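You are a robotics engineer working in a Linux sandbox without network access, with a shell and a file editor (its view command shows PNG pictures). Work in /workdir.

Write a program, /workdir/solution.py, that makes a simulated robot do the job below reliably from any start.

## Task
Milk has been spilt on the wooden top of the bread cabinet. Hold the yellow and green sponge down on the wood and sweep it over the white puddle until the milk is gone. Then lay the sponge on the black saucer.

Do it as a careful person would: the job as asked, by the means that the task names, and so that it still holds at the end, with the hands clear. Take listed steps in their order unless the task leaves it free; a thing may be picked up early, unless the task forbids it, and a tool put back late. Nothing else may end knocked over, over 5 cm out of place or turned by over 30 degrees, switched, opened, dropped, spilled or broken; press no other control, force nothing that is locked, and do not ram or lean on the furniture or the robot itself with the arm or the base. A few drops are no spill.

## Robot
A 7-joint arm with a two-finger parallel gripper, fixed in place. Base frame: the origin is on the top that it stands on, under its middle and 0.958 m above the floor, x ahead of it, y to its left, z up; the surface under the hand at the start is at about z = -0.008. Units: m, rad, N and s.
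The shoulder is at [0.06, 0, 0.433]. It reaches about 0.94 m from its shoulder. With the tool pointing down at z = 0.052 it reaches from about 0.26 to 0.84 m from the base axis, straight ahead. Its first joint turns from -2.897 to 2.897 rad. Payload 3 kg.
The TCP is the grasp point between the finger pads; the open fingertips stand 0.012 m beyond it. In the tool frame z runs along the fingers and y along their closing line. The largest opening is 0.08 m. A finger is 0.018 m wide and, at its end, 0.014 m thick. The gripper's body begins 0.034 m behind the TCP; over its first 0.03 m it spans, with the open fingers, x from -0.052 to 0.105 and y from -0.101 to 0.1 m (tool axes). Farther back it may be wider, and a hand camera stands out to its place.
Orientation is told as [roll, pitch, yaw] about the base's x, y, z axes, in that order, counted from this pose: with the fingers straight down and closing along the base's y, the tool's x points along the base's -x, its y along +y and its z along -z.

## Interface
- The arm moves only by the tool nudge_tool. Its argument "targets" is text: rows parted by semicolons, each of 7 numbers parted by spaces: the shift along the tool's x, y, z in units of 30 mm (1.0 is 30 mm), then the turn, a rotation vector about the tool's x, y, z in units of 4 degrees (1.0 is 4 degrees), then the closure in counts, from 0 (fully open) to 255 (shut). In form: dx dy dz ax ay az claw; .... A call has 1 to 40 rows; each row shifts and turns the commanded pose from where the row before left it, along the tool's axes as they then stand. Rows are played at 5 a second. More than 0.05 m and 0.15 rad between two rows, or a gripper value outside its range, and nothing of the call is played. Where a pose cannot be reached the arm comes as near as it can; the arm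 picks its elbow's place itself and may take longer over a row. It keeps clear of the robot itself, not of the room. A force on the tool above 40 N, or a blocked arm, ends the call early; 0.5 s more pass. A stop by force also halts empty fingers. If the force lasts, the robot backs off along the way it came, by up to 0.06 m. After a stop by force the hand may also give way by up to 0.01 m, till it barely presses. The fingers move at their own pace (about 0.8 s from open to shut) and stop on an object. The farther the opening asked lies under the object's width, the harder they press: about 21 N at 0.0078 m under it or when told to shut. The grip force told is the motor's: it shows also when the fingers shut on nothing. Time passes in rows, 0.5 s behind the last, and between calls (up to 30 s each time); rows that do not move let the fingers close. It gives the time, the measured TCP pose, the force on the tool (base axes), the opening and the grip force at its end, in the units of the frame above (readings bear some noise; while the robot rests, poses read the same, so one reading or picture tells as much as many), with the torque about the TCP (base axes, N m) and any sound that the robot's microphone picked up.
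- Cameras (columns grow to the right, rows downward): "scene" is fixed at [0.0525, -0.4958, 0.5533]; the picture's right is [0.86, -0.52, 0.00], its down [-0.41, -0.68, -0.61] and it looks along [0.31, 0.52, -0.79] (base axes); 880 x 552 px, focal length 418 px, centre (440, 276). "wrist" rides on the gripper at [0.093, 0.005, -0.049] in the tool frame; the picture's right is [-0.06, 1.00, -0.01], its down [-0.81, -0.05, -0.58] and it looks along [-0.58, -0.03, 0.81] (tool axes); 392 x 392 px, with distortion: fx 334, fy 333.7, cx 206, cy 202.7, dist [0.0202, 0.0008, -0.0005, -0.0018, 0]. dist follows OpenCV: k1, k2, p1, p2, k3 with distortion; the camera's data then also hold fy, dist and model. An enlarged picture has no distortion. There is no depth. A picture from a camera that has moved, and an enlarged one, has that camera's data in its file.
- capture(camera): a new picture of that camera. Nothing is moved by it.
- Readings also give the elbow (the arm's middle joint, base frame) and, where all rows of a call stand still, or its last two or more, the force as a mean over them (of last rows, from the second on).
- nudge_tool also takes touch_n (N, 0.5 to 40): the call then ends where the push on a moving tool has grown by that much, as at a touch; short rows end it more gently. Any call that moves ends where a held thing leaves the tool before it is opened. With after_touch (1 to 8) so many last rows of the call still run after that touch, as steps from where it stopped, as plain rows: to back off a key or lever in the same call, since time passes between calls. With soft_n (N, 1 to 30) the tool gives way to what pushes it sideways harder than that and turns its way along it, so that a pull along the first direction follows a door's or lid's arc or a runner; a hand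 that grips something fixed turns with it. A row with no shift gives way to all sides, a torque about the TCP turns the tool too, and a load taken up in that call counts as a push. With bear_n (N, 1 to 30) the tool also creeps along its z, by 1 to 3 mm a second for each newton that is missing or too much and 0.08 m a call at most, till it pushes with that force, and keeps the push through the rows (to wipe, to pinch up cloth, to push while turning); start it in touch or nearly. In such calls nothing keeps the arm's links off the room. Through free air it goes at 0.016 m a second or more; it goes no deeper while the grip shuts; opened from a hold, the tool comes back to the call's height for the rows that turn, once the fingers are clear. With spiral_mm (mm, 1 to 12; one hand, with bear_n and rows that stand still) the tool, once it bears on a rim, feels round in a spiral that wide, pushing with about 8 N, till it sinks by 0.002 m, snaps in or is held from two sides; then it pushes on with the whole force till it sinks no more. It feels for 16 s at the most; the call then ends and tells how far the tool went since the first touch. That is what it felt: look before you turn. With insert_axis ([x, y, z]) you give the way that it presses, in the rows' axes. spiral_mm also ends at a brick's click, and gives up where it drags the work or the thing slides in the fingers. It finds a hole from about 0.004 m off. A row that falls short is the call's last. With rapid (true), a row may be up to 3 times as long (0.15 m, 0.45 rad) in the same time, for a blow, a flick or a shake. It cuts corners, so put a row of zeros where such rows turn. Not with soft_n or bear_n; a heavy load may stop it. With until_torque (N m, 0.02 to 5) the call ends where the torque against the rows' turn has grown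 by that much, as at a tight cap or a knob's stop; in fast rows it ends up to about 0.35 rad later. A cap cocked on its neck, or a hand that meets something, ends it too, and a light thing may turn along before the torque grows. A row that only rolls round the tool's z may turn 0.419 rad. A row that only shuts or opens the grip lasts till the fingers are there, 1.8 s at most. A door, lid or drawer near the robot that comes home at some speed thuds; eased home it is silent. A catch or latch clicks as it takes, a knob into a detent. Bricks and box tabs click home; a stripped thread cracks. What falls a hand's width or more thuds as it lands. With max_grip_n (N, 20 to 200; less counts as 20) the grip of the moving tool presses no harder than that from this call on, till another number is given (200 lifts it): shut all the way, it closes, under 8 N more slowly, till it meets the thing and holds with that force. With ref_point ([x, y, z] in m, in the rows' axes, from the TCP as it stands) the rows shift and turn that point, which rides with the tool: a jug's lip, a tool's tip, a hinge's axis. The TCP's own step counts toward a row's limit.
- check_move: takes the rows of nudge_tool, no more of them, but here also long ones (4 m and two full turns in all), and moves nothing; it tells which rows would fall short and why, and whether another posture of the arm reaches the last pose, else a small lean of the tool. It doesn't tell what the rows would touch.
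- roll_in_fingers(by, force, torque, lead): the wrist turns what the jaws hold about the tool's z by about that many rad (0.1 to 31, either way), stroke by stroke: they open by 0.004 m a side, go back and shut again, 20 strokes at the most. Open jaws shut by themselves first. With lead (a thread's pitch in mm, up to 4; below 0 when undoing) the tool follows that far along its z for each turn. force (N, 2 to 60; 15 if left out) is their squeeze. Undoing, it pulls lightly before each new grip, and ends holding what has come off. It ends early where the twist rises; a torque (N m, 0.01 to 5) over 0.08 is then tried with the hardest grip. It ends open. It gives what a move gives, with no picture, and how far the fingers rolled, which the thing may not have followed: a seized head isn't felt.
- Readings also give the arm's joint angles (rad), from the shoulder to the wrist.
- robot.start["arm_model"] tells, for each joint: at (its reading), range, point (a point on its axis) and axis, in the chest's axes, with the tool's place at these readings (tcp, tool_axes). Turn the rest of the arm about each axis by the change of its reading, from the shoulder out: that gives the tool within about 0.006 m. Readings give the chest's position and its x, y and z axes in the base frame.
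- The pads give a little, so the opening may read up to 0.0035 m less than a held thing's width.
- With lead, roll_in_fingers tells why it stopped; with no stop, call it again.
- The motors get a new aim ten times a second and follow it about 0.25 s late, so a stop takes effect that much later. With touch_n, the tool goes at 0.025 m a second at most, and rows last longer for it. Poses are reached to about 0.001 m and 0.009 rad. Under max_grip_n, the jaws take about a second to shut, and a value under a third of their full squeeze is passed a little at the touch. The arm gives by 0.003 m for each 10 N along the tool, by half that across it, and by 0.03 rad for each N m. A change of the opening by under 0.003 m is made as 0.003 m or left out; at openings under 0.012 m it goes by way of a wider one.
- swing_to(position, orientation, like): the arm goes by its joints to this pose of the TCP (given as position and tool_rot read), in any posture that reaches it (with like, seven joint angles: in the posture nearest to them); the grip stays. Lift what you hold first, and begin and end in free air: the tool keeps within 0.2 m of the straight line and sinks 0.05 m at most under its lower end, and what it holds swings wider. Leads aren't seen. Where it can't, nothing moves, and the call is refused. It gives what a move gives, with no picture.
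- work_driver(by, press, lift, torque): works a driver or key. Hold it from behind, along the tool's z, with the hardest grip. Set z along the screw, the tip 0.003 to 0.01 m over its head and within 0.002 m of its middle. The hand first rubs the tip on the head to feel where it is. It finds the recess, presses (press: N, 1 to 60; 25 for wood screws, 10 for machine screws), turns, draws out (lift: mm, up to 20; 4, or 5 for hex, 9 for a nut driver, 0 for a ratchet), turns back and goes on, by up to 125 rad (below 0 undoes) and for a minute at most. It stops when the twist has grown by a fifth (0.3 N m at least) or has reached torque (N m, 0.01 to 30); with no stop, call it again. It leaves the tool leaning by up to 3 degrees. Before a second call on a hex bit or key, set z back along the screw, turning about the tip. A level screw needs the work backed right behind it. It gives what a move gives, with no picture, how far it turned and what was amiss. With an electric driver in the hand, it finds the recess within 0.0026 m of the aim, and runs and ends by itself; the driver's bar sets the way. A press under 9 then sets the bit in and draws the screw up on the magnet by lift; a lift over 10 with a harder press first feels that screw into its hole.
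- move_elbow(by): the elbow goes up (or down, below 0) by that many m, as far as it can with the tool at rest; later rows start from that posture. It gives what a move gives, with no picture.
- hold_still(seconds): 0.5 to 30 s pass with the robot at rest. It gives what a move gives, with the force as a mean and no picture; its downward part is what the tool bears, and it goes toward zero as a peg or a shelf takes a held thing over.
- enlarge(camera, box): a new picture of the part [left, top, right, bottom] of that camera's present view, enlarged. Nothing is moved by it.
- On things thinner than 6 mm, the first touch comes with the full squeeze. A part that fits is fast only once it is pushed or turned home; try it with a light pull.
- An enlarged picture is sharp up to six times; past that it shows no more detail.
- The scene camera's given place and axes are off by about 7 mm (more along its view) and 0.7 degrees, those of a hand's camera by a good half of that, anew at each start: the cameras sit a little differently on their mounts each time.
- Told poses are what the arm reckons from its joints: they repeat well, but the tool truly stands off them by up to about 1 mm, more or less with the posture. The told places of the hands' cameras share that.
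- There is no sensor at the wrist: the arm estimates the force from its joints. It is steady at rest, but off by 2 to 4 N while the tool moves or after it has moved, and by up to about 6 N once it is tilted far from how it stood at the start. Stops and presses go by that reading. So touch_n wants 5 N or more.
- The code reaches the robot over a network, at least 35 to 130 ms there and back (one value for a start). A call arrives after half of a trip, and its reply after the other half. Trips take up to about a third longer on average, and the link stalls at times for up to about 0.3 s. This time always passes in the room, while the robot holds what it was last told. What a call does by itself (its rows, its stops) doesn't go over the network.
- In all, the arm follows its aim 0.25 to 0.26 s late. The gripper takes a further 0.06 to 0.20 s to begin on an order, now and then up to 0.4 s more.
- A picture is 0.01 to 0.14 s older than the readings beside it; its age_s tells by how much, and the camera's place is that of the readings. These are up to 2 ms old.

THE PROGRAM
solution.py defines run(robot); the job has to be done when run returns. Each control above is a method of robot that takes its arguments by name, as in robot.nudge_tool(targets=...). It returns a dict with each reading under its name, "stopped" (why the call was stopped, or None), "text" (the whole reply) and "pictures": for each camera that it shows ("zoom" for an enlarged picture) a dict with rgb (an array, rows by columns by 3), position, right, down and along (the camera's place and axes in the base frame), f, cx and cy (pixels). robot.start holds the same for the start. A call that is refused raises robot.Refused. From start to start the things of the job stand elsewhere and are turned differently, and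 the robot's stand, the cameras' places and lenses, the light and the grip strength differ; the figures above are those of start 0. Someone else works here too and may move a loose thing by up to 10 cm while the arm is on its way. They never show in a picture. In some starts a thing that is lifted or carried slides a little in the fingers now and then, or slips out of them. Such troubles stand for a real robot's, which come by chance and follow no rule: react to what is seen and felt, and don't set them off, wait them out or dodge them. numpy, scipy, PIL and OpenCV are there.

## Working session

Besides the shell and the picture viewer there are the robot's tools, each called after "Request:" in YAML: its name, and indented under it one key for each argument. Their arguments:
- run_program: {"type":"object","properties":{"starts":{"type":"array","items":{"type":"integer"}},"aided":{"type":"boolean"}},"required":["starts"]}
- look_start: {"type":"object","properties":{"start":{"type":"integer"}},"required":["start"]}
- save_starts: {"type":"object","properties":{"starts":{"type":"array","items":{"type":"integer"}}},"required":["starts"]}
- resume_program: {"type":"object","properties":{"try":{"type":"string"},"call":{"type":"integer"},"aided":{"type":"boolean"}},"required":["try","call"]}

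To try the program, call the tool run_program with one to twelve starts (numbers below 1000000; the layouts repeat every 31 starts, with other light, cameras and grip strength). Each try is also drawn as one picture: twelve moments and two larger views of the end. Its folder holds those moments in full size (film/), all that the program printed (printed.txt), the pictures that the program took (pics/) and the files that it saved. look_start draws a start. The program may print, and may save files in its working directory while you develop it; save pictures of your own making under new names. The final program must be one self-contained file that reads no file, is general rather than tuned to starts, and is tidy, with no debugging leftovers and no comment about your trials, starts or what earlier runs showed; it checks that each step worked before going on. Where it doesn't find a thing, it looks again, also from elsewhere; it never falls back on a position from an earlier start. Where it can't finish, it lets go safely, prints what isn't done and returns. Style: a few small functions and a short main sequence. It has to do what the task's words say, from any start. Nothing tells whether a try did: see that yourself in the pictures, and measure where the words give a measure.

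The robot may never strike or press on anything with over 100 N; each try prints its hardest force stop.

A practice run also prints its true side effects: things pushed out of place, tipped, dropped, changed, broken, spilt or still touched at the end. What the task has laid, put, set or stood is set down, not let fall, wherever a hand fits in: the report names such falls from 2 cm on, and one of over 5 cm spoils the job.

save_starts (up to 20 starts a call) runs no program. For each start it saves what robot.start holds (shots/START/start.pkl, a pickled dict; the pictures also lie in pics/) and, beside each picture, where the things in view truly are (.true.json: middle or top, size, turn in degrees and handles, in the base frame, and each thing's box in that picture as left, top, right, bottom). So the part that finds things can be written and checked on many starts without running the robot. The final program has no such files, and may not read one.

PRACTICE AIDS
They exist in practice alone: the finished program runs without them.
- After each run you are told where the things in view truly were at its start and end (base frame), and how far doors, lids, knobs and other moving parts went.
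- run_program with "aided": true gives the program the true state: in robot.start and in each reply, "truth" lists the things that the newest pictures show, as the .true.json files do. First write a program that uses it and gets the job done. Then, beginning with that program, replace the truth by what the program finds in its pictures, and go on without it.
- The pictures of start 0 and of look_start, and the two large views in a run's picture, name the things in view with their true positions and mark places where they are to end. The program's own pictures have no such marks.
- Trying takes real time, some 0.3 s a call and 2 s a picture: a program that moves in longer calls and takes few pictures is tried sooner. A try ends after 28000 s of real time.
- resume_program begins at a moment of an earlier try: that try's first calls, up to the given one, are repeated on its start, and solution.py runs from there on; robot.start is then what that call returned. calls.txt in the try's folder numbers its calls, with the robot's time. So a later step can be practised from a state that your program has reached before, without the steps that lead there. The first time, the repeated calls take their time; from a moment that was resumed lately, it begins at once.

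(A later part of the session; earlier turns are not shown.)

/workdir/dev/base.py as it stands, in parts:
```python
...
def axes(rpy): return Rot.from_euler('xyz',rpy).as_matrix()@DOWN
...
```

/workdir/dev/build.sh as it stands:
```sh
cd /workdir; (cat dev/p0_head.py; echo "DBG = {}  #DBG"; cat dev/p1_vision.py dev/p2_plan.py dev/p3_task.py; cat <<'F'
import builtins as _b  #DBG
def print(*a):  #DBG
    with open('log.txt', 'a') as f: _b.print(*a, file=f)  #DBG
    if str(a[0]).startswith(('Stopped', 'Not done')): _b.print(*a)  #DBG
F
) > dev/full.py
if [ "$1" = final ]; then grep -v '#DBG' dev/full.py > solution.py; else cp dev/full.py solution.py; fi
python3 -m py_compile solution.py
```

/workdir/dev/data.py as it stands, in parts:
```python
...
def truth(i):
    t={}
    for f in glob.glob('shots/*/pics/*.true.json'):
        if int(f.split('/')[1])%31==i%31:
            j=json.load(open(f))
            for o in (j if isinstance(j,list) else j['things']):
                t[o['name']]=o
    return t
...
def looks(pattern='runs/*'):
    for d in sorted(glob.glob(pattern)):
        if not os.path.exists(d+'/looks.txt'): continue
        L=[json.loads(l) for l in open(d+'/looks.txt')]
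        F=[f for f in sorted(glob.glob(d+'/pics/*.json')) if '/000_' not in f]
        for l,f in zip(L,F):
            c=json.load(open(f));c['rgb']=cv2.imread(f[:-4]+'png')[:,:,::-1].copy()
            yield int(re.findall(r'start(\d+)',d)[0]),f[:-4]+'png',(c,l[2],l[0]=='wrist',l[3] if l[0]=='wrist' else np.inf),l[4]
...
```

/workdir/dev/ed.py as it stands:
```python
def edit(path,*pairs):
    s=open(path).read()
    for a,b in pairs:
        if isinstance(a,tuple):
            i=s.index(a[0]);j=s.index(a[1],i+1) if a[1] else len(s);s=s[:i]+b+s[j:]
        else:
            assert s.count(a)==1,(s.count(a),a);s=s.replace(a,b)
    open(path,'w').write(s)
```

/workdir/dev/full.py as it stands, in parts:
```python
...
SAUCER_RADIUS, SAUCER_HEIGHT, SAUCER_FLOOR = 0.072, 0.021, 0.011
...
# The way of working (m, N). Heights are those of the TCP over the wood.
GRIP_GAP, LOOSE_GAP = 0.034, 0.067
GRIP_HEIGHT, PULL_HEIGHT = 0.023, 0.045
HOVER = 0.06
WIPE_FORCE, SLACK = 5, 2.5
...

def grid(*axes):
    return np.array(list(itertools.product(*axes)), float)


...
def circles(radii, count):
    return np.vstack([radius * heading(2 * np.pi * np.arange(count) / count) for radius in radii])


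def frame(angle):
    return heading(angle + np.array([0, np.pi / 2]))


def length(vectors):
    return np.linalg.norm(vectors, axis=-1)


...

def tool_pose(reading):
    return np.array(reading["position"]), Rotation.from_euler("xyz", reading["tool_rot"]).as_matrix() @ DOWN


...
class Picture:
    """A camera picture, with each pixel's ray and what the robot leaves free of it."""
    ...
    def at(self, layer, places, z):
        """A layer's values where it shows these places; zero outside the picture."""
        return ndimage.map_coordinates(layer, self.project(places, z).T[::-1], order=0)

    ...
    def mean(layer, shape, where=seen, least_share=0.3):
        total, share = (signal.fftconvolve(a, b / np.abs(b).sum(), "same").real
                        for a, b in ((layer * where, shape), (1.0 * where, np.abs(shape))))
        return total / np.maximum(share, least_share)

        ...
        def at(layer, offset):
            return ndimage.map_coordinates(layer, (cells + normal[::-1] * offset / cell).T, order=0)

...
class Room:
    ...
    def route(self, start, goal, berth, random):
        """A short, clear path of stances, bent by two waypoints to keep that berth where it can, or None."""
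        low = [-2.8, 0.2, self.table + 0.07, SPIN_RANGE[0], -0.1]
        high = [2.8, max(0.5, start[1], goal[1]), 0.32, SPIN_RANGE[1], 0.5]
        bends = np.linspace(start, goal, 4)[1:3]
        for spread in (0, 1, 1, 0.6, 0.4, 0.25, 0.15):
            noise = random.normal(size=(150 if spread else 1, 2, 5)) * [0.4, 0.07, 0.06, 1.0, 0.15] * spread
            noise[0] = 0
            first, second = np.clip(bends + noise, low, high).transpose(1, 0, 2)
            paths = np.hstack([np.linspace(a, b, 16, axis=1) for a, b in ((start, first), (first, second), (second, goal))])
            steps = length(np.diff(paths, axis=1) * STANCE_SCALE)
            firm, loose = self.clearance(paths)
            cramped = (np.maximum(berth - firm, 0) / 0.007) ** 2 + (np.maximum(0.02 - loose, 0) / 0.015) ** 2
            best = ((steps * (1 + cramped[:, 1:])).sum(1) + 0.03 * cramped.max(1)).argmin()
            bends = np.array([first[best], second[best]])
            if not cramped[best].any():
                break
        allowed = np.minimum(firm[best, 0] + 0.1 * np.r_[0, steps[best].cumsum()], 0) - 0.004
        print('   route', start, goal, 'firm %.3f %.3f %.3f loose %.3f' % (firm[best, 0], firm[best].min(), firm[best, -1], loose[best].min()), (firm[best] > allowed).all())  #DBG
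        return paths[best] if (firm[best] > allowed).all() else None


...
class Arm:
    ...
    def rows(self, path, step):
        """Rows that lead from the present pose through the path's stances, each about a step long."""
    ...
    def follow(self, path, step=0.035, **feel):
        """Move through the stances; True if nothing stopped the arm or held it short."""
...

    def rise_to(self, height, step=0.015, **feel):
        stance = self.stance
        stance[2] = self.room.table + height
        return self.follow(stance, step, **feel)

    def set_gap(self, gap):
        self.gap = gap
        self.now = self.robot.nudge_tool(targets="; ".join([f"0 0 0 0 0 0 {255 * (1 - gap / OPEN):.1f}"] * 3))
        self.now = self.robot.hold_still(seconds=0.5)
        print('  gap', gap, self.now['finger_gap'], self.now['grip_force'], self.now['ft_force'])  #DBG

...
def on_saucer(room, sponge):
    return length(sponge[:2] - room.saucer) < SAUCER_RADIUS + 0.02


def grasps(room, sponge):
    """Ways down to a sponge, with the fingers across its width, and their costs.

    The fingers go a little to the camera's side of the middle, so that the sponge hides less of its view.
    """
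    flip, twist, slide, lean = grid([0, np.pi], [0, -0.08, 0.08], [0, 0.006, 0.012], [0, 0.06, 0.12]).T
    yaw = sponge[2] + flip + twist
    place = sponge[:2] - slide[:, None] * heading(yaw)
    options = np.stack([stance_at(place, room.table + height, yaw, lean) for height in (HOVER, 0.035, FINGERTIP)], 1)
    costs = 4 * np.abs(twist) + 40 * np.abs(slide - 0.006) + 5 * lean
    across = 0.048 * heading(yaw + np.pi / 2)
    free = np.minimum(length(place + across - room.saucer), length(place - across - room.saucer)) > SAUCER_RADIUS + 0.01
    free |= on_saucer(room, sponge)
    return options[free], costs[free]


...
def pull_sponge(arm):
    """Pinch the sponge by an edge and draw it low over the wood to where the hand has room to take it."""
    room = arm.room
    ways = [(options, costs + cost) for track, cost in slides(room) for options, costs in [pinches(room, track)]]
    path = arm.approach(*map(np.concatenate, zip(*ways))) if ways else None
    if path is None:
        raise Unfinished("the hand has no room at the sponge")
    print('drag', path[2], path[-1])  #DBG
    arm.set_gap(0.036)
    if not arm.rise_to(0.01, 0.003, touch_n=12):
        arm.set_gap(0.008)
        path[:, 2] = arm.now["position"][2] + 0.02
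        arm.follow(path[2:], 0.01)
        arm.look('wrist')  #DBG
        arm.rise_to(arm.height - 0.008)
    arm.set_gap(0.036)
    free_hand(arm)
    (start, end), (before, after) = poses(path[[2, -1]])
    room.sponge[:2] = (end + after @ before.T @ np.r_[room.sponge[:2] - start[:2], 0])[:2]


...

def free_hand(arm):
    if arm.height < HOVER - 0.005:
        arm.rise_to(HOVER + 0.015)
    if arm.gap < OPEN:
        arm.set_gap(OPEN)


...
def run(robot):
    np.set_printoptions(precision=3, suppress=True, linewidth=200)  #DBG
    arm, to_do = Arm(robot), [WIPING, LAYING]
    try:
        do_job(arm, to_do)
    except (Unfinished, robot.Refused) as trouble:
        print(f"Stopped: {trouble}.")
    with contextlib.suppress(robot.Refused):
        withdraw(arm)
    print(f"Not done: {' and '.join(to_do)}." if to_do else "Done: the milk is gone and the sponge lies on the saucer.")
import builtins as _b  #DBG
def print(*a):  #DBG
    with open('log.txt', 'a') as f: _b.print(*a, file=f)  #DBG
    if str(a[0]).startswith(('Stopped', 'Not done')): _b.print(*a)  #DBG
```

```bash
cd /workdir && grep -v "wall" runs/031_start95/log.txt | cut -c1-250 | head -120
```

```text
   route [ 0.933  0.372  0.25  -0.933  0.   ] [-0.862  0.465  0.259 -0.852  0.   ] firm -0.017 -0.017 0.134 loose 1.000 True
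  t7 28 {} [-0.865  0.465  0.259 -0.847 -0.001] F [0.7, 0.3, -1.6] g 0.0799 0.0 q [-0.1  0.1 -0.8  2.5  0.1  0.6  0.8]  []
locate puddle [ 0.361 -0.487] -> None 
   route [-0.865  0.465  0.259 -0.847 -0.001] [-1.174  0.482  0.234  0.747  0.   ] firm 0.134 0.134 0.134 loose 1.000 True
  t10 7 {} [-1.014  0.472  0.247 -0.073  0.002] F [2.2, 0.2, -1.8] g 0.0799 0.0 q [-0.3  0.1 -0.7  2.5  0.2  0.6 -0.1]  []
  t12 8 {} [-1.175  0.483  0.234  0.746 -0.001] F [1.2, 0.7, -1.5] g 0.0799 0.0 q [-0.4  0.2 -0.7  2.5  0.3  0.5 -0.9]  []
locate puddle [ 0.361 -0.487] -> None 
   route [-1.175  0.483  0.234  0.746 -0.001] [ 2.955  0.421  0.244 -0.939  0.   ] firm 0.134 -0.031 0.022 loose 1.000 False
   route [-1.175  0.483  0.234  0.746 -0.001] [ 2.969  0.417  0.266 -1.166  0.   ] firm 0.134 -0.032 0.028 loose 1.000 False
   route [-1.175  0.483  0.234  0.746 -0.001] [ 2.896  0.411  0.269 -0.92   0.   ] firm 0.134 -0.033 0.016 loose 1.000 False
   route [-1.175  0.483  0.234  0.746 -0.001] [ 2.976  0.478  0.252 -1.658  0.   ] firm 0.134 -0.056 0.027 loose 1.000 False
   route [-1.175  0.483  0.234  0.746 -0.001] [ 2.904  0.396  0.297 -0.809  0.   ] firm 0.134 -0.035 0.021 loose 1.000 False
   route [-1.175  0.483  0.234  0.746 -0.001] [ 2.982  0.447  0.266 -1.42   0.   ] firm 0.134 -0.042 0.027 loose 1.000 False
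   route [-1.175  0.483  0.234  0.746 -0.001] [ 2.892  0.406  0.301 -0.691  0.   ] firm 0.134 -0.031 0.022 loose 1.000 False
   route [-1.175  0.483  0.234  0.746 -0.001] [ 2.992  0.458  0.25  -1.283  0.066] firm 0.134 -0.029 0.031 loose 1.000 False
   route [-1.175  0.483  0.234  0.746 -0.001] [ 3.007  0.431  0.259 -1.167  0.   ] firm 0.134 -0.037 0.033 loose 1.000 False
   route [-1.175  0.483  0.234  0.746 -0.001] [ 2.971  0.423  0.285 -1.157  0.   ] firm 0.134 -0.030 0.030 loose 1.000 False
   no approach 2000 10
locate puddle [-0.403  0.209] -> None 
   route [-1.175  0.483  0.234  0.746 -0.001] [ 2.915  0.388  0.259 -0.788  0.   ] firm 0.134 -0.036 0.020 loose 1.000 False
   route [-1.175  0.483  0.234  0.746 -0.001] [ 2.953  0.421  0.24  -1.207  0.   ] firm 0.134 -0.036 0.021 loose 1.000 False
   route [-1.175  0.483  0.234  0.746 -0.001] [ 2.956  0.419  0.247 -1.284  0.   ] firm 0.134 -0.040 0.022 loose 1.000 False
   route [-1.175  0.483  0.234  0.746 -0.001] [ 2.902  0.407  0.262 -0.946  0.024] firm 0.134 -0.033 0.016 loose 1.000 False
   route [-1.175  0.483  0.234  0.746 -0.001] [ 2.885  0.401  0.266 -0.479  0.   ] firm 0.134 -0.039 0.017 loose 1.000 False
   route [-1.175  0.483  0.234  0.746 -0.001] [ 2.88   0.404  0.251 -0.755  0.   ] firm 0.134 -0.038 0.011 loose 1.000 False
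   route [-1.175  0.483  0.234  0.746 -0.001] [ 2.875  0.403  0.282 -0.776  0.   ] firm 0.134 -0.033 0.016 loose 1.000 False
   route [-1.175  0.483  0.234  0.746 -0.001] [ 2.921  0.422  0.247 -1.155  0.   ] firm 0.134 -0.038 0.014 loose 1.000 False
   route [-1.175  0.483  0.234  0.746 -0.001] [ 2.969  0.399  0.281 -0.891  0.   ] firm 0.134 -0.036 0.037 loose 1.000 False
   route [-1.175  0.483  0.234  0.746 -0.001] [ 2.968  0.44   0.255 -1.473  0.   ] firm 0.134 -0.041 0.024 loose 1.000 False
   no approach 2000 10
locate puddle [-0.403  0.209] -> None 
   route [-1.175  0.483  0.234  0.746 -0.001] [-1.199  0.463  0.261  0.633  0.   ] firm 0.134 0.131 0.131 loose 1.000 True
   straighten t20 [-1.175  0.156  0.     2.461  0.     0.522 -0.746] [-1.131, 0.155, -0.044, 2.463, 0.009, 0.518, -0.749] None
  t21 2 {} [-1.199  0.463  0.261  0.639  0.002] F [0.7, -0.5, -0.8] g 0.0799 0.1 q [-1.1  0.  -0.1  2.5  0.   0.6 -0.6]  []
   route [-1.199  0.463  0.261  0.639  0.002] [-0.2    0.292  0.272  0.445  0.142] firm 0.132 0.021 0.021 loose 1.000 True
  t24 12 {} [-0.2    0.294  0.272  0.442  0.144] F [1.4, -0.4, -0.8] g 0.0799 0.0 q [-0.5 -0.4  0.4  2.9  0.2  0.8 -0.6]  []
   route [-0.2    0.294  0.272  0.442  0.144] [-0.683  0.281  0.301  0.382  0.194] firm 0.023 0.023 0.030 loose 1.000 True
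  t27 5 {} [-0.685  0.281  0.301  0.386  0.194] F [2.2, 0.4, -2.0] g 0.0799 0.1 q [-0.9 -0.5  0.2  2.9  0.1  0.9 -0.5]  []
   route [-0.685  0.281  0.301  0.386  0.194] [-1.005  0.241  0.263  0.51   0.462] firm 0.030 0.030 0.040 loose 1.000 True
  t28 3 {} [-1.005  0.241  0.264  0.506  0.46 ] F [1.9, -0.7, -1.0] g 0.0799 0.1 q [-1.  -0.4  0.   2.9  0.   1.1 -0.5]  []
locate puddle [ 0.238 -0.138] -> [ 0.237 -0.137] 
clutter 0 inf
   route [-1.005  0.241  0.264  0.506  0.46 ] [0.365 0.269 0.211 0.426 0.35 ] firm 0.040 0.037 0.037 loose 1.000 True
  t31 12 {} [0.367 0.269 0.211 0.432 0.35 ] F [2.4, 0.7, -2.1] g 0.0799 0.1 q [-0.3 -0.2  0.7  2.9  0.2  0.8 -0.6]  []
locate saucer [0.292 0.144] -> [0.3   0.134] [0.829 0.3   0.134 0.831 0.999 1.   ]
   route [0.367 0.269 0.211 0.432 0.35 ] [1.588 0.304 0.112 0.637 0.057] firm 0.037 0.027 0.033 loose 1.000 True
  t35 13 {} [1.587 0.306 0.112 0.633 0.057] F [0.5, -0.8, -1.1] g 0.0799 0.0 q [ 0.8  0.4  0.5  2.8 -1.2  0.2  0.3]  []
locate sponge [0.031 0.303] -> [0.047 0.291 1.861 0.06 ] 
   route [1.587 0.306 0.112 0.633 0.057] [1.622 0.297 0.06  3.381 0.   ] firm 0.034 0.013 0.013 loose 1.000 True
   straighten t38 [ 1.587  0.291  0.     2.91   0.    -0.003 -0.633] [1.569, 0.291, 0.005, 2.909, -0.037, -0.002, -0.609] None
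  t40 8 {} [1.599 0.303 0.097 1.49  0.038] F [0.1, 0.0, -0.7] g 0.0799 0.2 q [ 1.6  0.4 -0.1  2.9 -0.5 -0.1 -1.1]  []
   straighten t41 [ 1.599  0.368  0.     2.904  0.    -0.092 -1.49 ] [1.611, 0.368, -0.045, 2.902, -0.138, -0.091, -1.381] None
  t44 9 {} [1.61  0.3   0.076 2.474 0.017] F [0.7, 0.3, -1.0] g 0.0799 0.0 q [ 1.7  0.5 -0.2  2.9 -0.6 -0.2 -2. ]  []
   straighten t45 [ 1.61   0.468  0.     2.887  0.    -0.196 -2.474] [1.641, 0.471, -0.061, 2.885, -0.138, -0.199, -2.361] None
  t48 9 {} [1.621 0.297 0.06  3.386 0.005] F [0.9, 0.7, -0.7] g 0.0799 0.1 q [ 1.8  0.6 -0.2  2.8 -0.4 -0.3 -3. ]  []
hover [0.043 0.3   1.869 0.06 ]
  t50 7 {'touch_n': 9} [1.622 0.298 0.035 3.384 0.004] F [0.2, 0.5, -1.3] g 0.0799 0.0 q [ 1.8  0.7 -0.2  2.8 -0.4 -0.3 -3. ]  []
  t56 42 {'touch_n': 9} [1.622 0.298 0.005 3.384 0.004] F [-0.6, -0.9, -0.5] g 0.0799 0.0 q [ 1.8  0.8 -0.2  2.7 -0.4 -0.4 -3. ] stopped in row 28: the force on the tool changed by as much as was asked; the commanded pose now lies on the row's line, 
touch 0.0055 [-0.01, -0.2, -0.02]
  t57 1 {} [1.622 0.297 0.017 3.384 0.004] F [0.4, 0.5, -2.4] g 0.0799 0.1 q [ 1.8  0.8 -0.2  2.8 -0.4 -0.4 -3. ]  []
  gap 0.034 0.0356 8.2 [0.5, 0.3, -0.7]
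  t61 3 {} [1.622 0.297 0.052 3.384 0.004] F [0.3, 0.4, -2.6] g 0.0356 8.6 q [ 1.8  0.6 -0.2  2.8 -0.5 -0.3 -3. ]  []
   held 0.0032320615678209513
overhang 0.0032320615678209513 -0.11001254648615168
   route [1.622 0.297 0.052 3.384 0.004] [-0.45   0.236  0.053  2.893  0.1  ] firm 0.010 0.010 0.016 loose 1.000 True
   straighten t63 [ 1.622  0.585  0.     2.854  0.    -0.294 -3.384] [1.648, 0.585, -0.044, 2.854, -0.086, -0.293, -3.313] None
  t70 33 {} [-0.449  0.235  0.054  2.894  0.094] F [1.1, 1.1, -0.3] g 0.0356 8.6 q [-0.4  0.6 -0.1  3.  -0.2 -0.3 -2.7]  []
wipe [-0.45   0.236  0.017  2.893  0.1  ] [0.016 1.   ]
  t71 2 {} [-0.45   0.235  0.028  2.894  0.097] F [1.1, -0.7, -1.2] g 0.0356 8.3 q [-0.4  0.7 -0.1  2.9 -0.2 -0.4 -2.7]  []
  t73 16 {'touch_n': 5} [-0.45   0.235  0.015  2.895  0.095] F [-0.1, 1.3, 0.6] g 0.0351 10.0 q [-0.4  0.8 -0.1  2.9 -0.2 -0.4 -2.7] stopped in row 10: the force on the tool changed by as much as was asked; the commanded pose now lies on the row's li
  t78 22 {'bear_n': 5} [-0.456  0.236  0.012  2.894  0.107] F [-1.4, -2.9, 5.3] g 0.0351 9.5 q [-0.4  0.8 -0.1  2.9 -0.3 -0.4 -2.7]  []
  t84 22 {'bear_n': 5} [-0.459  0.246  0.011  2.905  0.097] F [-1.4, -3.0, 5.5] g 0.0351 9.5 q [-0.3  0.8 -0.2  2.8 -0.3 -0.4 -2.6]  []
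  t86 25 {'bear_n': 5} [-0.655  0.218  0.013  3.107  0.096] F [1.4, 0.2, 2.7] g 0.0351 9.4 q [-0.5  0.8 -0.2  2.9 -0.4 -0.5 -2.8] stopped in row 10: the arm was blocked (arm near the robot's body); the commanded pose is now the measured one []
  t87 3 {} [-0.655  0.217  0.053  3.107  0.096] F [0.1, -0.3, -3.0] g 0.0351 9.1 q [-0.5  0.6 -0.3  3.  -0.4 -0.4 -2.8]  []
   route [-0.655  0.217  0.053  3.107  0.096] [-0.575  0.267  0.195  3.144  0.337] firm 0.003 0.003 0.033 loose 1.000 True
   straighten t89 [-0.655  0.598  0.     3.004  0.    -0.364 -3.107] [-0.628, 0.597, -0.047, 3.002, -0.082, -0.361, -3.046] None
  t92 10 {} [-0.573  0.266  0.196  3.14   0.33 ] F [1.5, 0.5, -0.9] g 0.0351 9.1 q [-0.8 -0.1  0.2  2.9  0.   0.7 -3.2]  []
   held 0.003220211557829783
doubtful 674
   route [-0.573  0.266  0.196  3.14   0.33 ] [-0.625  0.274  0.175  1.397  0.234] firm 0.031 0.019 0.019 loose 1.000 True
  t94 11 {} [-0.599  0.271  0.186  2.292  0.291] F [1.4, 0.6, -1.7] g 0.0351 9.2 q [-0.8 -0.1  0.2  2.9  0.   0.6 -2.3]  []
  t98 12 {} [-0.625  0.274  0.175  1.4    0.233] F [0.7, 1.0, -1.0] g 0.0351 8.7 q [-0.9 -0.   0.2  3.   0.   0.5 -1.4]  []
   held 0.003571976102485337
doubtful 0
   route [-0.625  0.274  0.175  1.4    0.233] [0.52  0.311 0.231 1.425 0.13 ] firm 0.019 0.016 0.016 loose 1.000 True
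  t101 15 {} [0.521 0.312 0.23  1.423 0.131] F [1.0, 0.8, -1.4] g 0.0351 9.3 q [-0.1 -0.3  0.7  2.9  0.3  0.6 -1.6]  []
   held 0.0033287606085835864
locate saucer [0.3   0.134] -> [0.306 0.136] [0.845 0.306 0.136 0.857 0.993 0.778]
   route [0.521 0.312 0.23  1.423 0.131] [0.493 0.28  0.123 1.339 0.14 ] firm 0.015 0.015 0.020 loose 1.000 True
   straighten t104 [ 0.521 -0.211  0.     2.914  0.     0.569 -1.423] [0.508, -0.209, 0.016, 2.913, -0.005, 0.572, -1.414] None
  t106 5 {} [0.493 0.281 0.123 1.342 0.136] F [0.5, 1.1, -0.1] g 0.0351 8.8 q [ 0.5  0.2  0.   3.   0.   0.1 -1.4]  []
   held 0.0033396708978907716
over [0.304 0.136] 0.8575420770283261
  t109 13 {'touch_n': 9} [0.494 0.281 0.059 1.342 0.138] F [0.6, 0.9, -1.7] g 0.0351 8.6 q [ 0.5  0.5 -0.   2.9 -0.  -0.1 -1.3]  []
  t114 25 {'touch_n': 5} [0.496 0.282 0.025 1.338 0.137] F [0.8, 0.3, 0.5] g 0.0351 8.8 q [ 0.5  0.7 -0.   2.8 -0.  -0.2 -1.3] stopped in row 19: the force on the tool changed by as much as was asked; the commanded pose now lies on the row's line, as
  gap 0.067 0.0672 0.1 [0.9, -0.2, -1.6]
  t117 1 {} [0.496 0.282 0.032 1.341 0.136] F [1.4, 0.5, -2.0] g 0.0672 0.1 q [ 0.5  0.6 -0.   2.8 -0.  -0.1 -1.3]  []
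  gap 0.08 0.0799 0.1 [1.2, 0.3, -2.0]
  t121 3 {} [0.496 0.281 0.069 1.34  0.137] F [1.2, 2.0, -1.5] g 0.0799 0.1 q [ 0.5  0.5 -0.   2.9 -0.  -0.1 -1.3]  []
   route [0.496 0.281 0.069 1.34  0.137] [0.361 0.302 0.122 1.415 0.178] firm 0.046 0.034 0.034 loose 1.000 True
  t122 2 {} [0.362 0.302 0.122 1.42  0.176] F [0.9, 0.6, -2.4] g 0.0799 0.0 q [ 0.3  0.2  0.   2.9 -0.   0.2 -1.4]  []
locate saucer [0.306 0.136] -> [0.306 0.134] [0.796 0.306 0.134 0.796 1.    0.733]
laid [0.304 0.137 1.828 0.06 ] [0.306 0.134]
   route [0.362 0.302 0.122 1.42  0.176] [0.362 0.302 0.194 1.42  0.176] firm 0.034 0.033 0.033 loose 1.000 True
  t124 3 {} [0.363 0.303 0.193 1.417 0.176] F [1.8, 1.3, -1.7] g 0.0799 0.0 q [ 0.3 -0.1  0.1  2.9  0.   0.5 -1.4]  []
Done: the milk is gone and the sponge lies on the saucer.
```

```bash
cd /workdir && cat dev/data.py; cat > dev/tov.py <<'E'
exec(open('dev/data.py').read())
TR={k:truth(k) for k in range(20)}
R=[]
for pat in ('runs/018*','runs/031*','runs/017*'):
  for i,f,a,table in looks(pat):
    if len(a)>3 and np.isfinite(a[3]):
        t=np.array(TR[i%31]['saucer']['centre'])[:2]
        tcp,_=tool_pose(a[1])
        if length(tcp[:2]-t)<0.04 and tcp[2]-table<0.14:
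            p=Picture(*a)
            def share(c):
                pl=c+circles([0.055],40);fr=p.at(p.free,pl,table+0.017)
                return (p.at(p.grey,pl,table+0.017)[fr].mean() if fr.sum()>2 else np.nan), fr.sum()
            near=[share(t+d)[0] for d in circles([0.01],8)]
            far=[[share(t+d)[0]>0.9 for d in circles([r],12)] for r in (0.03,0.04,0.06,0.1)]
            print(f,'%.2f %d'%share(t),'near ok %d'%np.sum(np.array(near)>0.9),'far missed',np.sum(far,1),flush=True)
E
python3 dev/tov.py
```

```text
import glob,json,re,cv2,numpy as np,sys,pickle,os
exec(open('dev/p0_head.py').read());DBG={};exec(open('dev/p1_vision.py').read())
np.set_printoptions(precision=3,suppress=True,linewidth=200)
PUD={}
for d in glob.glob('runs/*'):
    if not os.path.exists(d+'/log.txt') or int(d[5:8])<7: continue
    m=re.findall(r'locate puddle \[[^\]]*\] -> \[([^\]]*)\]',open(d+'/log.txt').read())
    if m and d!='runs/011_start39': PUD.setdefault(int(re.findall(r'start(\d+)',d)[0])%31,[]).append(np.array(m[-1].split(),float))
PUD={k:np.median(v,0) for k,v in PUD.items()}
def truth(i):
    t={}
    for f in glob.glob('shots/*/pics/*.true.json'):
        if int(f.split('/')[1])%31==i%31:
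            j=json.load(open(f))
            for o in (j if isinstance(j,list) else j['things']):
                t[o['name']]=o
    return t
def shots():
    for i in sorted(int(x) for x in os.listdir('shots')):
        d=pickle.load(open(f'shots/{i}/start.pkl','rb'))
        for cam in('scene','wrist'):
            yield i,f'shots/{i}/pics/000_{cam}.png',(d['pictures'][cam],d,cam=='wrist'),0.0
def looks(pattern='runs/*'):
    for d in sorted(glob.glob(pattern)):
        if not os.path.exists(d+'/looks.txt'): continue
        L=[json.loads(l) for l in open(d+'/looks.txt')]
        F=[f for f in sorted(glob.glob(d+'/pics/*.json')) if '/000_' not in f]
        for l,f in zip(L,F):
            c=json.load(open(f));c['rgb']=cv2.imread(f[:-4]+'png')[:,:,::-1].copy()
            yield int(re.findall(r'start(\d+)',d)[0]),f[:-4]+'png',(c,l[2],l[0]=='wrist',l[3] if l[0]=='wrist' else np.inf),l[4]
def old():
    for d in sorted(glob.glob('runs/00[78]*')+glob.glob('runs/010*')):
        for f in sorted(glob.glob(d+'/pics/*wrist.json'))[1:4]:
            i=int(d.split('start')[1]);s=pickle.load(open(f'shots/{i}/start.pkl','rb'));c0=s['pictures']['wrist']
            c=json.load(open(f));c['rgb']=cv2.imread(f[:-4]+'png')[:,:,::-1].copy()
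            A=lambda c:np.array([c['right'],c['down'],c['along']]).T
            R=A(c)@A(c0).T;tcp,ax=tool_pose(s)
            r=dict(s,position=c['position']+R@(tcp-c0['position']),tool_rot=Rotation.from_matrix(R@ax@DOWN).as_euler('xyz'))
            yield i,f[:-4]+'png',(c,r,True),0.0
runs/018_start104/pics/060_wrist.png 1.00 16 near ok 8 far missed [4 3 1 0]
runs/018_start109/pics/091_wrist.png 1.00 17 near ok 8 far missed [5 4 0 0]
runs/018_start110/pics/092_wrist.png 1.00 14 near ok 8 far missed [8 7 7 4]
runs/018_start110/pics/098_wrist.png 1.00 21 near ok 8 far missed [8 8 8 5]
runs/018_start110/pics/105_wrist.png 1.00 17 near ok 8 far missed [8 8 7 6]
runs/018_start65/pics/060_wrist.png 1.00 17 near ok 8 far missed [6 5 1 0]
runs/018_start66/pics/057_wrist.png 1.00 18 near ok 8 far missed [4 4 2 1]
runs/018_start67/pics/062_wrist.png 1.00 18 near ok 8 far missed [6 5 2 2]
runs/018_start74/pics/126_wrist.png 1.00 20 near ok 8 far missed [3 3 2 0]
runs/018_start78/pics/080_wrist.png 1.00 14 near ok 8 far missed [4 2 1 0]
runs/018_start81/pics/052_wrist.png 1.00 19 near ok 8 far missed [4 3 0 0]
runs/018_start93/pics/063_wrist.png nan 0 near ok 3 far missed [0 0 0 0]
runs/018_start93/pics/071_wrist.png nan 0 near ok 4 far missed [0 0 0 0]
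runs/018_start93/pics/078_wrist.png 1.00 4 near ok 4 far missed [2 1 0 0]
runs/018_start94/pics/081_wrist.png 1.00 21 near ok 7 far missed [4 4 3 0]
runs/031_start1/pics/089_wrist.png 1.00 21 near ok 8 far missed [4 3 3 0]
runs/031_start101/pics/065_wrist.png 1.00 23 near ok 8 far missed [3 3 3 0]
runs/031_start103/pics/048_wrist.png 1.00 15 near ok 8 far missed [5 2 0 1]
runs/031_start105/pics/083_wrist.png 1.00 18 near ok 8 far missed [4 4 0 0]
runs/031_start109/pics/111_wrist.png 1.00 26 near ok 8 far missed [4 6 6 3]
runs/031_start109/pics/118_wrist.png 1.00 27 near ok 8 far missed [3 4 6 4]
runs/031_start109/pics/124_wrist.png 1.00 25 near ok 8 far missed [4 5 7 2]
runs/031_start110/pics/099_wrist.png 1.00 7 near ok 8 far missed [8 8 8 2]
runs/031_start110/pics/106_wrist.png 1.00 15 near ok 8 far missed [6 5 7 2]
runs/031_start110/pics/112_wrist.png 1.00 15 near ok 8 far missed [9 8 8 5]
runs/031_start111/pics/064_wrist.png 1.00 23 near ok 8 far missed [3 2 2 0]
runs/031_start74/pics/080_wrist.png 1.00 21 near ok 8 far missed [3 3 2 0]
runs/031_start79/pics/094_wrist.png 1.00 23 near ok 8 far missed [4 5 7 1]
runs/031_start80/pics/064_wrist.png 1.00 20 near ok 8 far missed [4 4 1 0]
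runs/031_start95/pics/084_wrist.png 1.00 20 near ok 8 far missed [4 4 2 0]
runs/031_start96/pics/059_wrist.png 1.00 19 near ok 8 far missed [4 3 1 0]
runs/017_start64/pics/097_wrist.png 1.00 22 near ok 8 far missed [5 4 4 1]
runs/017_start68/pics/101_wrist.png 1.00 17 near ok 8 far missed [4 4 2 1]
runs/017_start69/pics/114_wrist.png 1.00 19 near ok 8 far missed [5 5 3 1]
runs/017_start70/pics/046_wrist.png 1.00 19 near ok 8 far missed [4 4 3 0]
runs/017_start73/pics/105_wrist.png 1.00 19 near ok 8 far missed [4 4 1 0]
runs/017_start75/pics/095_wrist.png 1.00 21 near ok 8 far missed [4 3 1 0]
runs/017_start77/pics/107_wrist.png 0.53 15 near ok 0 far missed [4 1 2 0]
runs/017_start77/pics/115_wrist.png 0.52 31 near ok 0 far missed [3 3 0 0]
runs/017_start80/pics/090_wrist.png 1.00 19 near ok 8 far missed [5 4 1 0]
runs/017_start95/pics/083_wrist.png 1.00 19 near ok 8 far missed [4 4 2 0]
```

```bash
cd /workdir && python3 - <<'E'
import sys; sys.path.insert(0,'dev')
from ed import edit
edit('dev/p0_head.py',
 ("GRIP_GAP, LOOSE_GAP = 0.034, 0.067\n","GRIP_GAP, LOOSE_GAP = 0.034, 0.067\nPINCH_GAP, EDGE_GAP = 0.008, 0.036\n"),
 ('''def grid(*axes):
''','''def grid(*axes):
    """All combinations of the axes' values, one to a row."""
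'''),
 ('''def frame(angle):
''','''def frame(angle):
    """The level directions along and across an angle."""
'''),
 ('''def tool_pose(reading):
''','''def tool_pose(reading):
    """The TCP and, as columns, the tool's axes."""
'''))
edit('dev/p2_plan.py',
 ('''    def rise_to(self, height, step=0.015, **feel):
        stance = self.stance
        stance[2] = self.room.table + height
        return self.follow(stance, step, **feel)
''','''    def to_height(self, height, step=0.015, **feel):
        """Move straight up or down, going on if the sponge merely slid in the fingers; True on arrival."""
        stance = self.stance
        stance[2] = self.room.table + height
        arrived = self.follow(stance, step, **feel)
        if self.holding and "left the tool" in (self.now["stopped"] or ""):
            arrived = self.follow(stance, step, **feel)
        return arrived
'''),
 ('''            paths = np.hstack([np.linspace(a, b, 16, axis=1) for a, b in ((start, first), (first, second), (second, goal))])
''','''            legs = (start, first), (first, second), (second, goal)
            paths = np.hstack([np.linspace(*leg, 16, axis=1) for leg in legs])
'''))
s=open('dev/p3_task.py').read()
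s=s.replace('rise_to','to_height').replace('set_gap(0.036)','set_gap(EDGE_GAP)').replace('set_gap(0.008)','set_gap(PINCH_GAP)')
open('dev/p3_task.py','w').write(s)
edit('dev/p3_task.py',
 ('''    free = np.minimum(length(place + across - room.saucer), length(place - across - room.saucer)) > SAUCER_RADIUS + 0.01
    free |= on_saucer(room, sponge)
''','''    to_saucer = np.minimum(length(place + across - room.saucer), length(place - across - room.saucer))
    free = (to_saucer > SAUCER_RADIUS + 0.01) | on_saucer(room, sponge)
'''),
 ('''def free_hand(arm):
''','''def free_hand(arm):
    """Lift the empty hand off the things and open it."""
'''),
 ('''    print(f"Not done: {' and '.join(to_do)}." if to_do else "Done: the milk is gone and the sponge lies on the saucer.")''',
  '''    print(f"Not done: {' and '.join(to_do)}." if to_do else "Done: the milk is gone, the sponge is on the saucer.")'''))
E
grep -n "rise_to" dev/*.py dev/*.sh | grep -v full.py; sh dev/build.sh final; awk 'length>120{print FILENAME": "FNR": "length}' solution.py; grep -n "DBG\|print\|open(" solution.py; python3 -m pyflakes solution.py 2>&1 | head; wc -l solution.py; tail -c 300 solution.py; sed -n 60,80p solution.py
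```

```text
189:def footprints(picture, masks, bottom, top, rough):
219:        for *place, long, short in footprints(picture, masks, table + bottom, table + top, rough and masks is greens):
972:        print(f"Stopped: {trouble}.")
975:    print(f"Not done: {' and '.join(to_do)}." if to_do else "Done: the milk is gone, the sponge is on the saucer.")
python3.13: No module named pyflakes
975 solution.py

        do_job(arm, to_do)
    except (Unfinished, robot.Refused) as trouble:
        print(f"Stopped: {trouble}.")
    with contextlib.suppress(robot.Refused):
        withdraw(arm)
    print(f"Not done: {' and '.join(to_do)}." if to_do else "Done: the milk is gone, the sponge is on the saucer.")
def frame(angle):
    """The level directions along and across an angle."""
    return heading(angle + np.array([0, np.pi / 2]))


def length(vectors):
    return np.linalg.norm(vectors, axis=-1)


def wrap(angle, period=2 * np.pi):
    return (angle + period / 2) % period - period / 2


def tool_pose(reading):
    """The TCP and, as columns, the tool's axes."""
    return np.array(reading["position"]), Rotation.from_euler("xyz", reading["tool_rot"]).as_matrix() @ DOWN


# ---------------------------------------------------------------- seeing

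def robot_balls(reading):
```

```bash
cd /workdir && python3 - <<'E'
import ast,re
s=open('solution.py').read();t=ast.parse(s)
names=set()
for n in ast.walk(t):
    if isinstance(n,(ast.FunctionDef,ast.ClassDef)): names.add(n.name)
    if isinstance(n,ast.Name) and isinstance(n.ctx,ast.Store): names.add(n.id)
    if isinstance(n,ast.alias): names.add((n.asname or n.name))
print([n for n in names if len(re.findall(r'\b'+n+r'\b',s))<2])
for f in ast.walk(t):
    if isinstance(f,ast.FunctionDef):
        st={n.id for n in ast.walk(f) if isinstance(n,ast.Name) and isinstance(n.ctx,ast.Store)}|{a.arg for a in f.args.args}
        ld={n.id for n in ast.walk(f) if isinstance(n,ast.Name) and isinstance(n.ctx,ast.Load)}
        if st-ld-{'_','self'}: print(f.name,st-ld)
E
cp solution.py dev/final_a.py; md5sum solution.py
```

```text
['run']
b3b46ed99930585961e3b92a18ef81fc  solution.py
```

Request:
run_program:
  starts: [20,21,22,23,24,25,26,27,28,29,30]

```text
start 20: the program ran to its end; ended at 127 s after 84 calls; force stops 0; side effects: none; picture: runs/032_start20/film.png
truly, at the start (base frame, m): sponge middle [0.011, -0.2, 0.015]; saucer middle [0.455, 0.076, 0.009], turned -43.0 degrees; bread roll middle [0.748, -0.096, 0.026]
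truly, at the end (base frame, m): sponge middle [0.458, 0.075, 0.025]; saucer middle [0.455, 0.076, 0.009], turned -43.0 degrees; bread roll middle [0.748, -0.096, 0.026]
truly, parts that move: utensil drawer slides from 0 (shut) to 340 (open) mm: 0 at the start, 0 to 0 on the way, 0 at the end; order pad drawer slides from 0 (shut) to 340 (open) mm: 0 at the start, 0 to 0 on the way, 0 at the end
Done: the milk is gone, the sponge is on the saucer.

start 21: the program ran to its end; ended at 89 s after 55 calls; force stops 0; side effects: none; picture: runs/032_start21/film.png
truly, at the start (base frame, m): sponge middle [0.321, 0.088, 0.007]; saucer middle [0.318, 0.496, 0.001], turned 90.0 degrees
truly, at the end (base frame, m): sponge middle [0.315, 0.494, 0.018]; saucer middle [0.318, 0.496, 0.001], turned 90.0 degrees; bread roll middle [0.657, 0.671, 0.018]
truly, parts that move: utensil drawer slides from 0 (shut) to 340 (open) mm: 45.2 at the start, 45.2 to 45.2 on the way, 45.2 at the end; order pad drawer slides from 0 (shut) to 340 (open) mm: 0 at the start, 0 to 0 on the way, 0 at the end
Done: the milk is gone, the sponge is on the saucer.

start 22: the program ran to its end; ended at 92 s after 58 calls; force stops 0; side effects: none; picture: runs/032_start22/film.png
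truly, at the start (base frame, m): sponge middle [0.231, 0.366, 0.009]; saucer middle [0.472, 0.283, 0.004], turned 77.0 degrees
truly, at the end (base frame, m): sponge middle [0.47, 0.281, 0.021]; saucer middle [0.472, 0.283, 0.004], turned 77.0 degrees; bread roll middle [0.825, 0.248, 0.02]; roll basket middle [0.873, 0.284, 0.028], turned 37.0 degrees
truly, parts that move: utensil drawer slides from 0 (shut) to 340 (open) mm: 47.5 at the start, 47.5 to 47.5 on the way, 47.5 at the end; order pad drawer slides from 0 (shut) to 340 (open) mm: 0 at the start, 0 to 0 on the way, 0 at the end
Done: the milk is gone, the sponge is on the saucer.

start 23: the program ran to its end; ended at 104 s after 68 calls; force stops 0; side effects: none; picture: runs/032_start23/film.png
truly, at the start (base frame, m): sponge middle [0.232, 0.232, 0.009]; saucer middle [0.488, 0.3, 0.004], turned 168.0 degrees
truly, at the end (base frame, m): sponge middle [0.487, 0.305, 0.021]; saucer middle [0.488, 0.3, 0.004], turned 168.0 degrees
Done: the milk is gone, the sponge is on the saucer.

start 24: the program ran to its end; ended at 126 s after 78 calls; force stops 0; side effects: none; picture: runs/032_start24/film.png
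truly, at the start (base frame, m): sponge middle [0.207, -0.12, 0.015]; saucer middle [0.385, -0.163, 0.009], turned 72.0 degrees
truly, at the end (base frame, m): sponge middle [0.387, -0.162, 0.026]; saucer middle [0.385, -0.163, 0.009], turned 72.0 degrees
Done: the milk is gone, the sponge is on the saucer.

start 25: the program ran to its end; ended at 113 s after 76 calls; force stops 0; side effects: none; picture: runs/032_start25/film.png
truly, at the start (base frame, m): sponge middle [0.008, 0.294, 0.013]; saucer middle [0.358, 0.262, 0.008], turned 171.0 degrees
truly, at the end (base frame, m): sponge middle [0.358, 0.261, 0.025]; saucer middle [0.358, 0.262, 0.008], turned 171.0 degrees
truly, parts that move: utensil drawer slides from 0 (shut) to 340 (open) mm: 0 at the start, 0 to 0 on the way, 0 at the end; order pad drawer slides from 0 (shut) to 340 (open) mm: 0 at the start, 0 to 0 on the way, 0 at the end
Done: the milk is gone, the sponge is on the saucer.

start 26: the program ran to its end; ended at 135 s after 70 calls; force stops 0; side effects: none; picture: runs/032_start26/film.png
truly, at the start (base frame, m): sponge middle [0.083, 0.3, 0.008]; saucer middle [0.037, 0.615, 0.003], turned 119.0 degrees
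truly, at the end (base frame, m): sponge middle [0.033, 0.615, 0.019]; saucer middle [0.037, 0.615, 0.003], turned 119.0 degrees
Done: the milk is gone, the sponge is on the saucer.

start 27: the program ran to its end; ended at 107 s after 67 calls; force stops 0; side effects: none; picture: runs/032_start27/film.png
truly, at the start (base frame, m): sponge middle [0.149, -0.252, 0.006]; saucer middle [0.368, 0.053, 0.001], turned 130.0 degrees
truly, at the end (base frame, m): sponge middle [0.367, 0.047, 0.018]; saucer middle [0.368, 0.053, 0.001], turned 130.0 degrees
truly, parts that move: utensil drawer slides from 0 (shut) to 340 (open) mm: 61.9 at the start, 61.9 to 61.9 on the way, 61.9 at the end; order pad drawer slides from 0 (shut) to 340 (open) mm: 0 at the start, 0 to 0 on the way, 0 at the end
Done: the milk is gone, the sponge is on the saucer.

start 28: the program ran to its end; ended at 113 s after 68 calls; force stops 0; side effects: none; picture: runs/032_start28/film.png
truly, at the start (base frame, m): sponge middle [0.017, 0.31, 0.01]; saucer middle [0.222, 0.24, 0.005], turned -118.0 degrees
truly, at the end (base frame, m): sponge middle [0.222, 0.238, 0.021]; saucer middle [0.222, 0.24, 0.005], turned -118.0 degrees; utensil drawer middle [0.137, 0.0, -0.194], slid to 0.0 (shut 0.0, open 0.34)
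truly, parts that move: utensil drawer slides from 0 (shut) to 340 (open) mm: 0 at the start, 0 to 0 on the way, 0 at the end
Done: the milk is gone, the sponge is on the saucer.

start 29: the program ran to its end; ended at 105 s after 64 calls; force stops 0; side effects: none; picture: runs/032_start29/film.png
truly, at the start (base frame, m): sponge middle [0.028, -0.304, 0.011]; saucer middle [0.309, 0.011, 0.005], turned -16.0 degrees
truly, at the end (base frame, m): sponge middle [0.303, 0.013, 0.022]; saucer middle [0.312, 0.011, 0.005], turned -16.0 degrees
Done: the milk is gone, the sponge is on the saucer.

start 30: the program ran to its end; ended at 96 s after 58 calls; force stops 0; side effects: none; picture: runs/032_start30/film.png
truly, at the start (base frame, m): sponge middle [0.294, 0.144, 0.008]; saucer middle [0.267, -0.322, 0.003], turned 20.0 degrees
truly, at the end (base frame, m): sponge middle [0.271, -0.324, 0.02]; saucer middle [0.267, -0.322, 0.003], turned 20.0 degrees
Done: the milk is gone, the sponge is on the saucer.
```

```bash
cd /workdir && ls runs/032_start20 runs/032_start20/film; python3 -c "
from PIL import Image;import glob
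for f in sorted(glob.glob('runs/032_start20/film/*'))+['runs/032_start20/film.png']: print(f,Image.open(f).size) if f.endswith(('png','jpg')) else 0"; for d in runs/032_*; do echo $d $(grep -c . $d/calls.txt); grep -i "stop\|block\|left the\|thud\|sound" $d/calls.txt | cut -c1-200 | head; done; head -20 runs/032_start20/calls.txt | cut -c1-200
```

```text
runs/032_start20:
calls.txt
film
film.png
pics
printed.txt
solution.py

runs/032_start20/film:
00_0s.png
01_10s.png
02_24s.png
03_35s.png
04_46s.png
05_58s.png
06_66s.png
07_78s.png
08_94s.png
09_105s.png
10_117s.png
11_127s.png
runs/032_start20/film/00_0s.png (640, 400)
runs/032_start20/film/01_10s.png (640, 400)
runs/032_start20/film/02_24s.png (640, 400)
runs/032_start20/film/03_35s.png (640, 400)
runs/032_start20/film/04_46s.png (640, 400)
runs/032_start20/film/05_58s.png (640, 400)
runs/032_start20/film/06_66s.png (640, 400)
runs/032_start20/film/07_78s.png (640, 400)
runs/032_start20/film/08_94s.png (640, 400)
runs/032_start20/film/09_105s.png (640, 400)
runs/032_start20/film/10_117s.png (640, 400)
runs/032_start20/film/11_127s.png (640, 400)
runs/032_start20/film.png (1280, 1000)
runs/032_start20 84
runs/032_start21 55
runs/032_start22 58
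runs/032_start23 68
runs/032_start24 78
runs/032_start25 76
runs/032_start26 70
runs/032_start27 67
runs/032_start28 68
runs/032_start29 64
runs/032_start30 58
1 1.0 s check_move
2 2.5 s nudge_tool
3 2.5 s capture
4 2.6 s capture
5 3.1 s check_move
6 5.1 s nudge_tool
7 5.2 s capture
8 5.6 s check_move
9 9.9 s nudge_tool
10 10.0 s capture
11 12.7 s check_move
12 14.3 s swing_to
13 16.9 s nudge_tool
14 18.4 s nudge_tool
15 19.5 s hold_still
16 23.6 s nudge_tool
17 25.1 s nudge_tool
18 26.2 s hold_still
19 28.3 s nudge_tool
20 29.1 s nudge_tool
```

View /workdir/runs/032_start20/film.png

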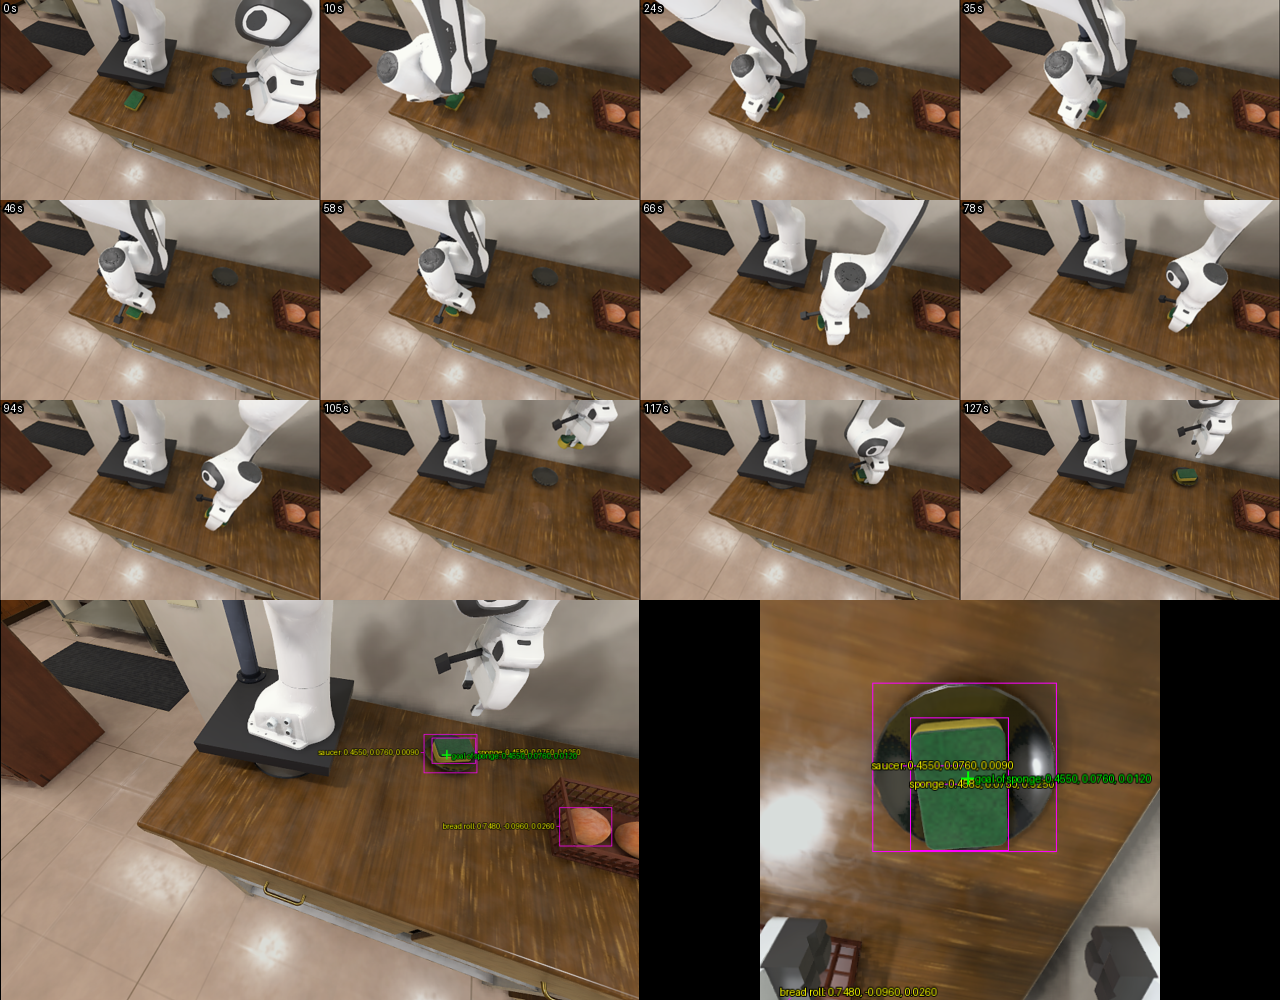

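```bash
cd /workdir && cat > dev/ba.py <<'E'
import sys,glob,cv2,numpy as np
out=sys.argv[1];rows=[]
for d in sys.argv[2:]:
    F=sorted(glob.glob(d+'/film/*.png'))
    ims=[cv2.imread(f) for f in (F[0],F[-3],F[-1])]
    for im,f in zip(ims,(F[0],F[-3],F[-1])): cv2.putText(im,d.split('start')[1]+' '+f.split('_')[-1][:-4],(5,22),0,0.7,(0,0,255),2)
    rows.append(np.hstack(ims))
cv2.imwrite(out,np.vstack(rows))
E
python3 dev/ba.py dev/a.png runs/032_start2{1,2,3,4,5}; python3 dev/ba.py dev/b.png runs/032_start2{6,7,8,9} runs/032_start30
```

```text
(no output)
```

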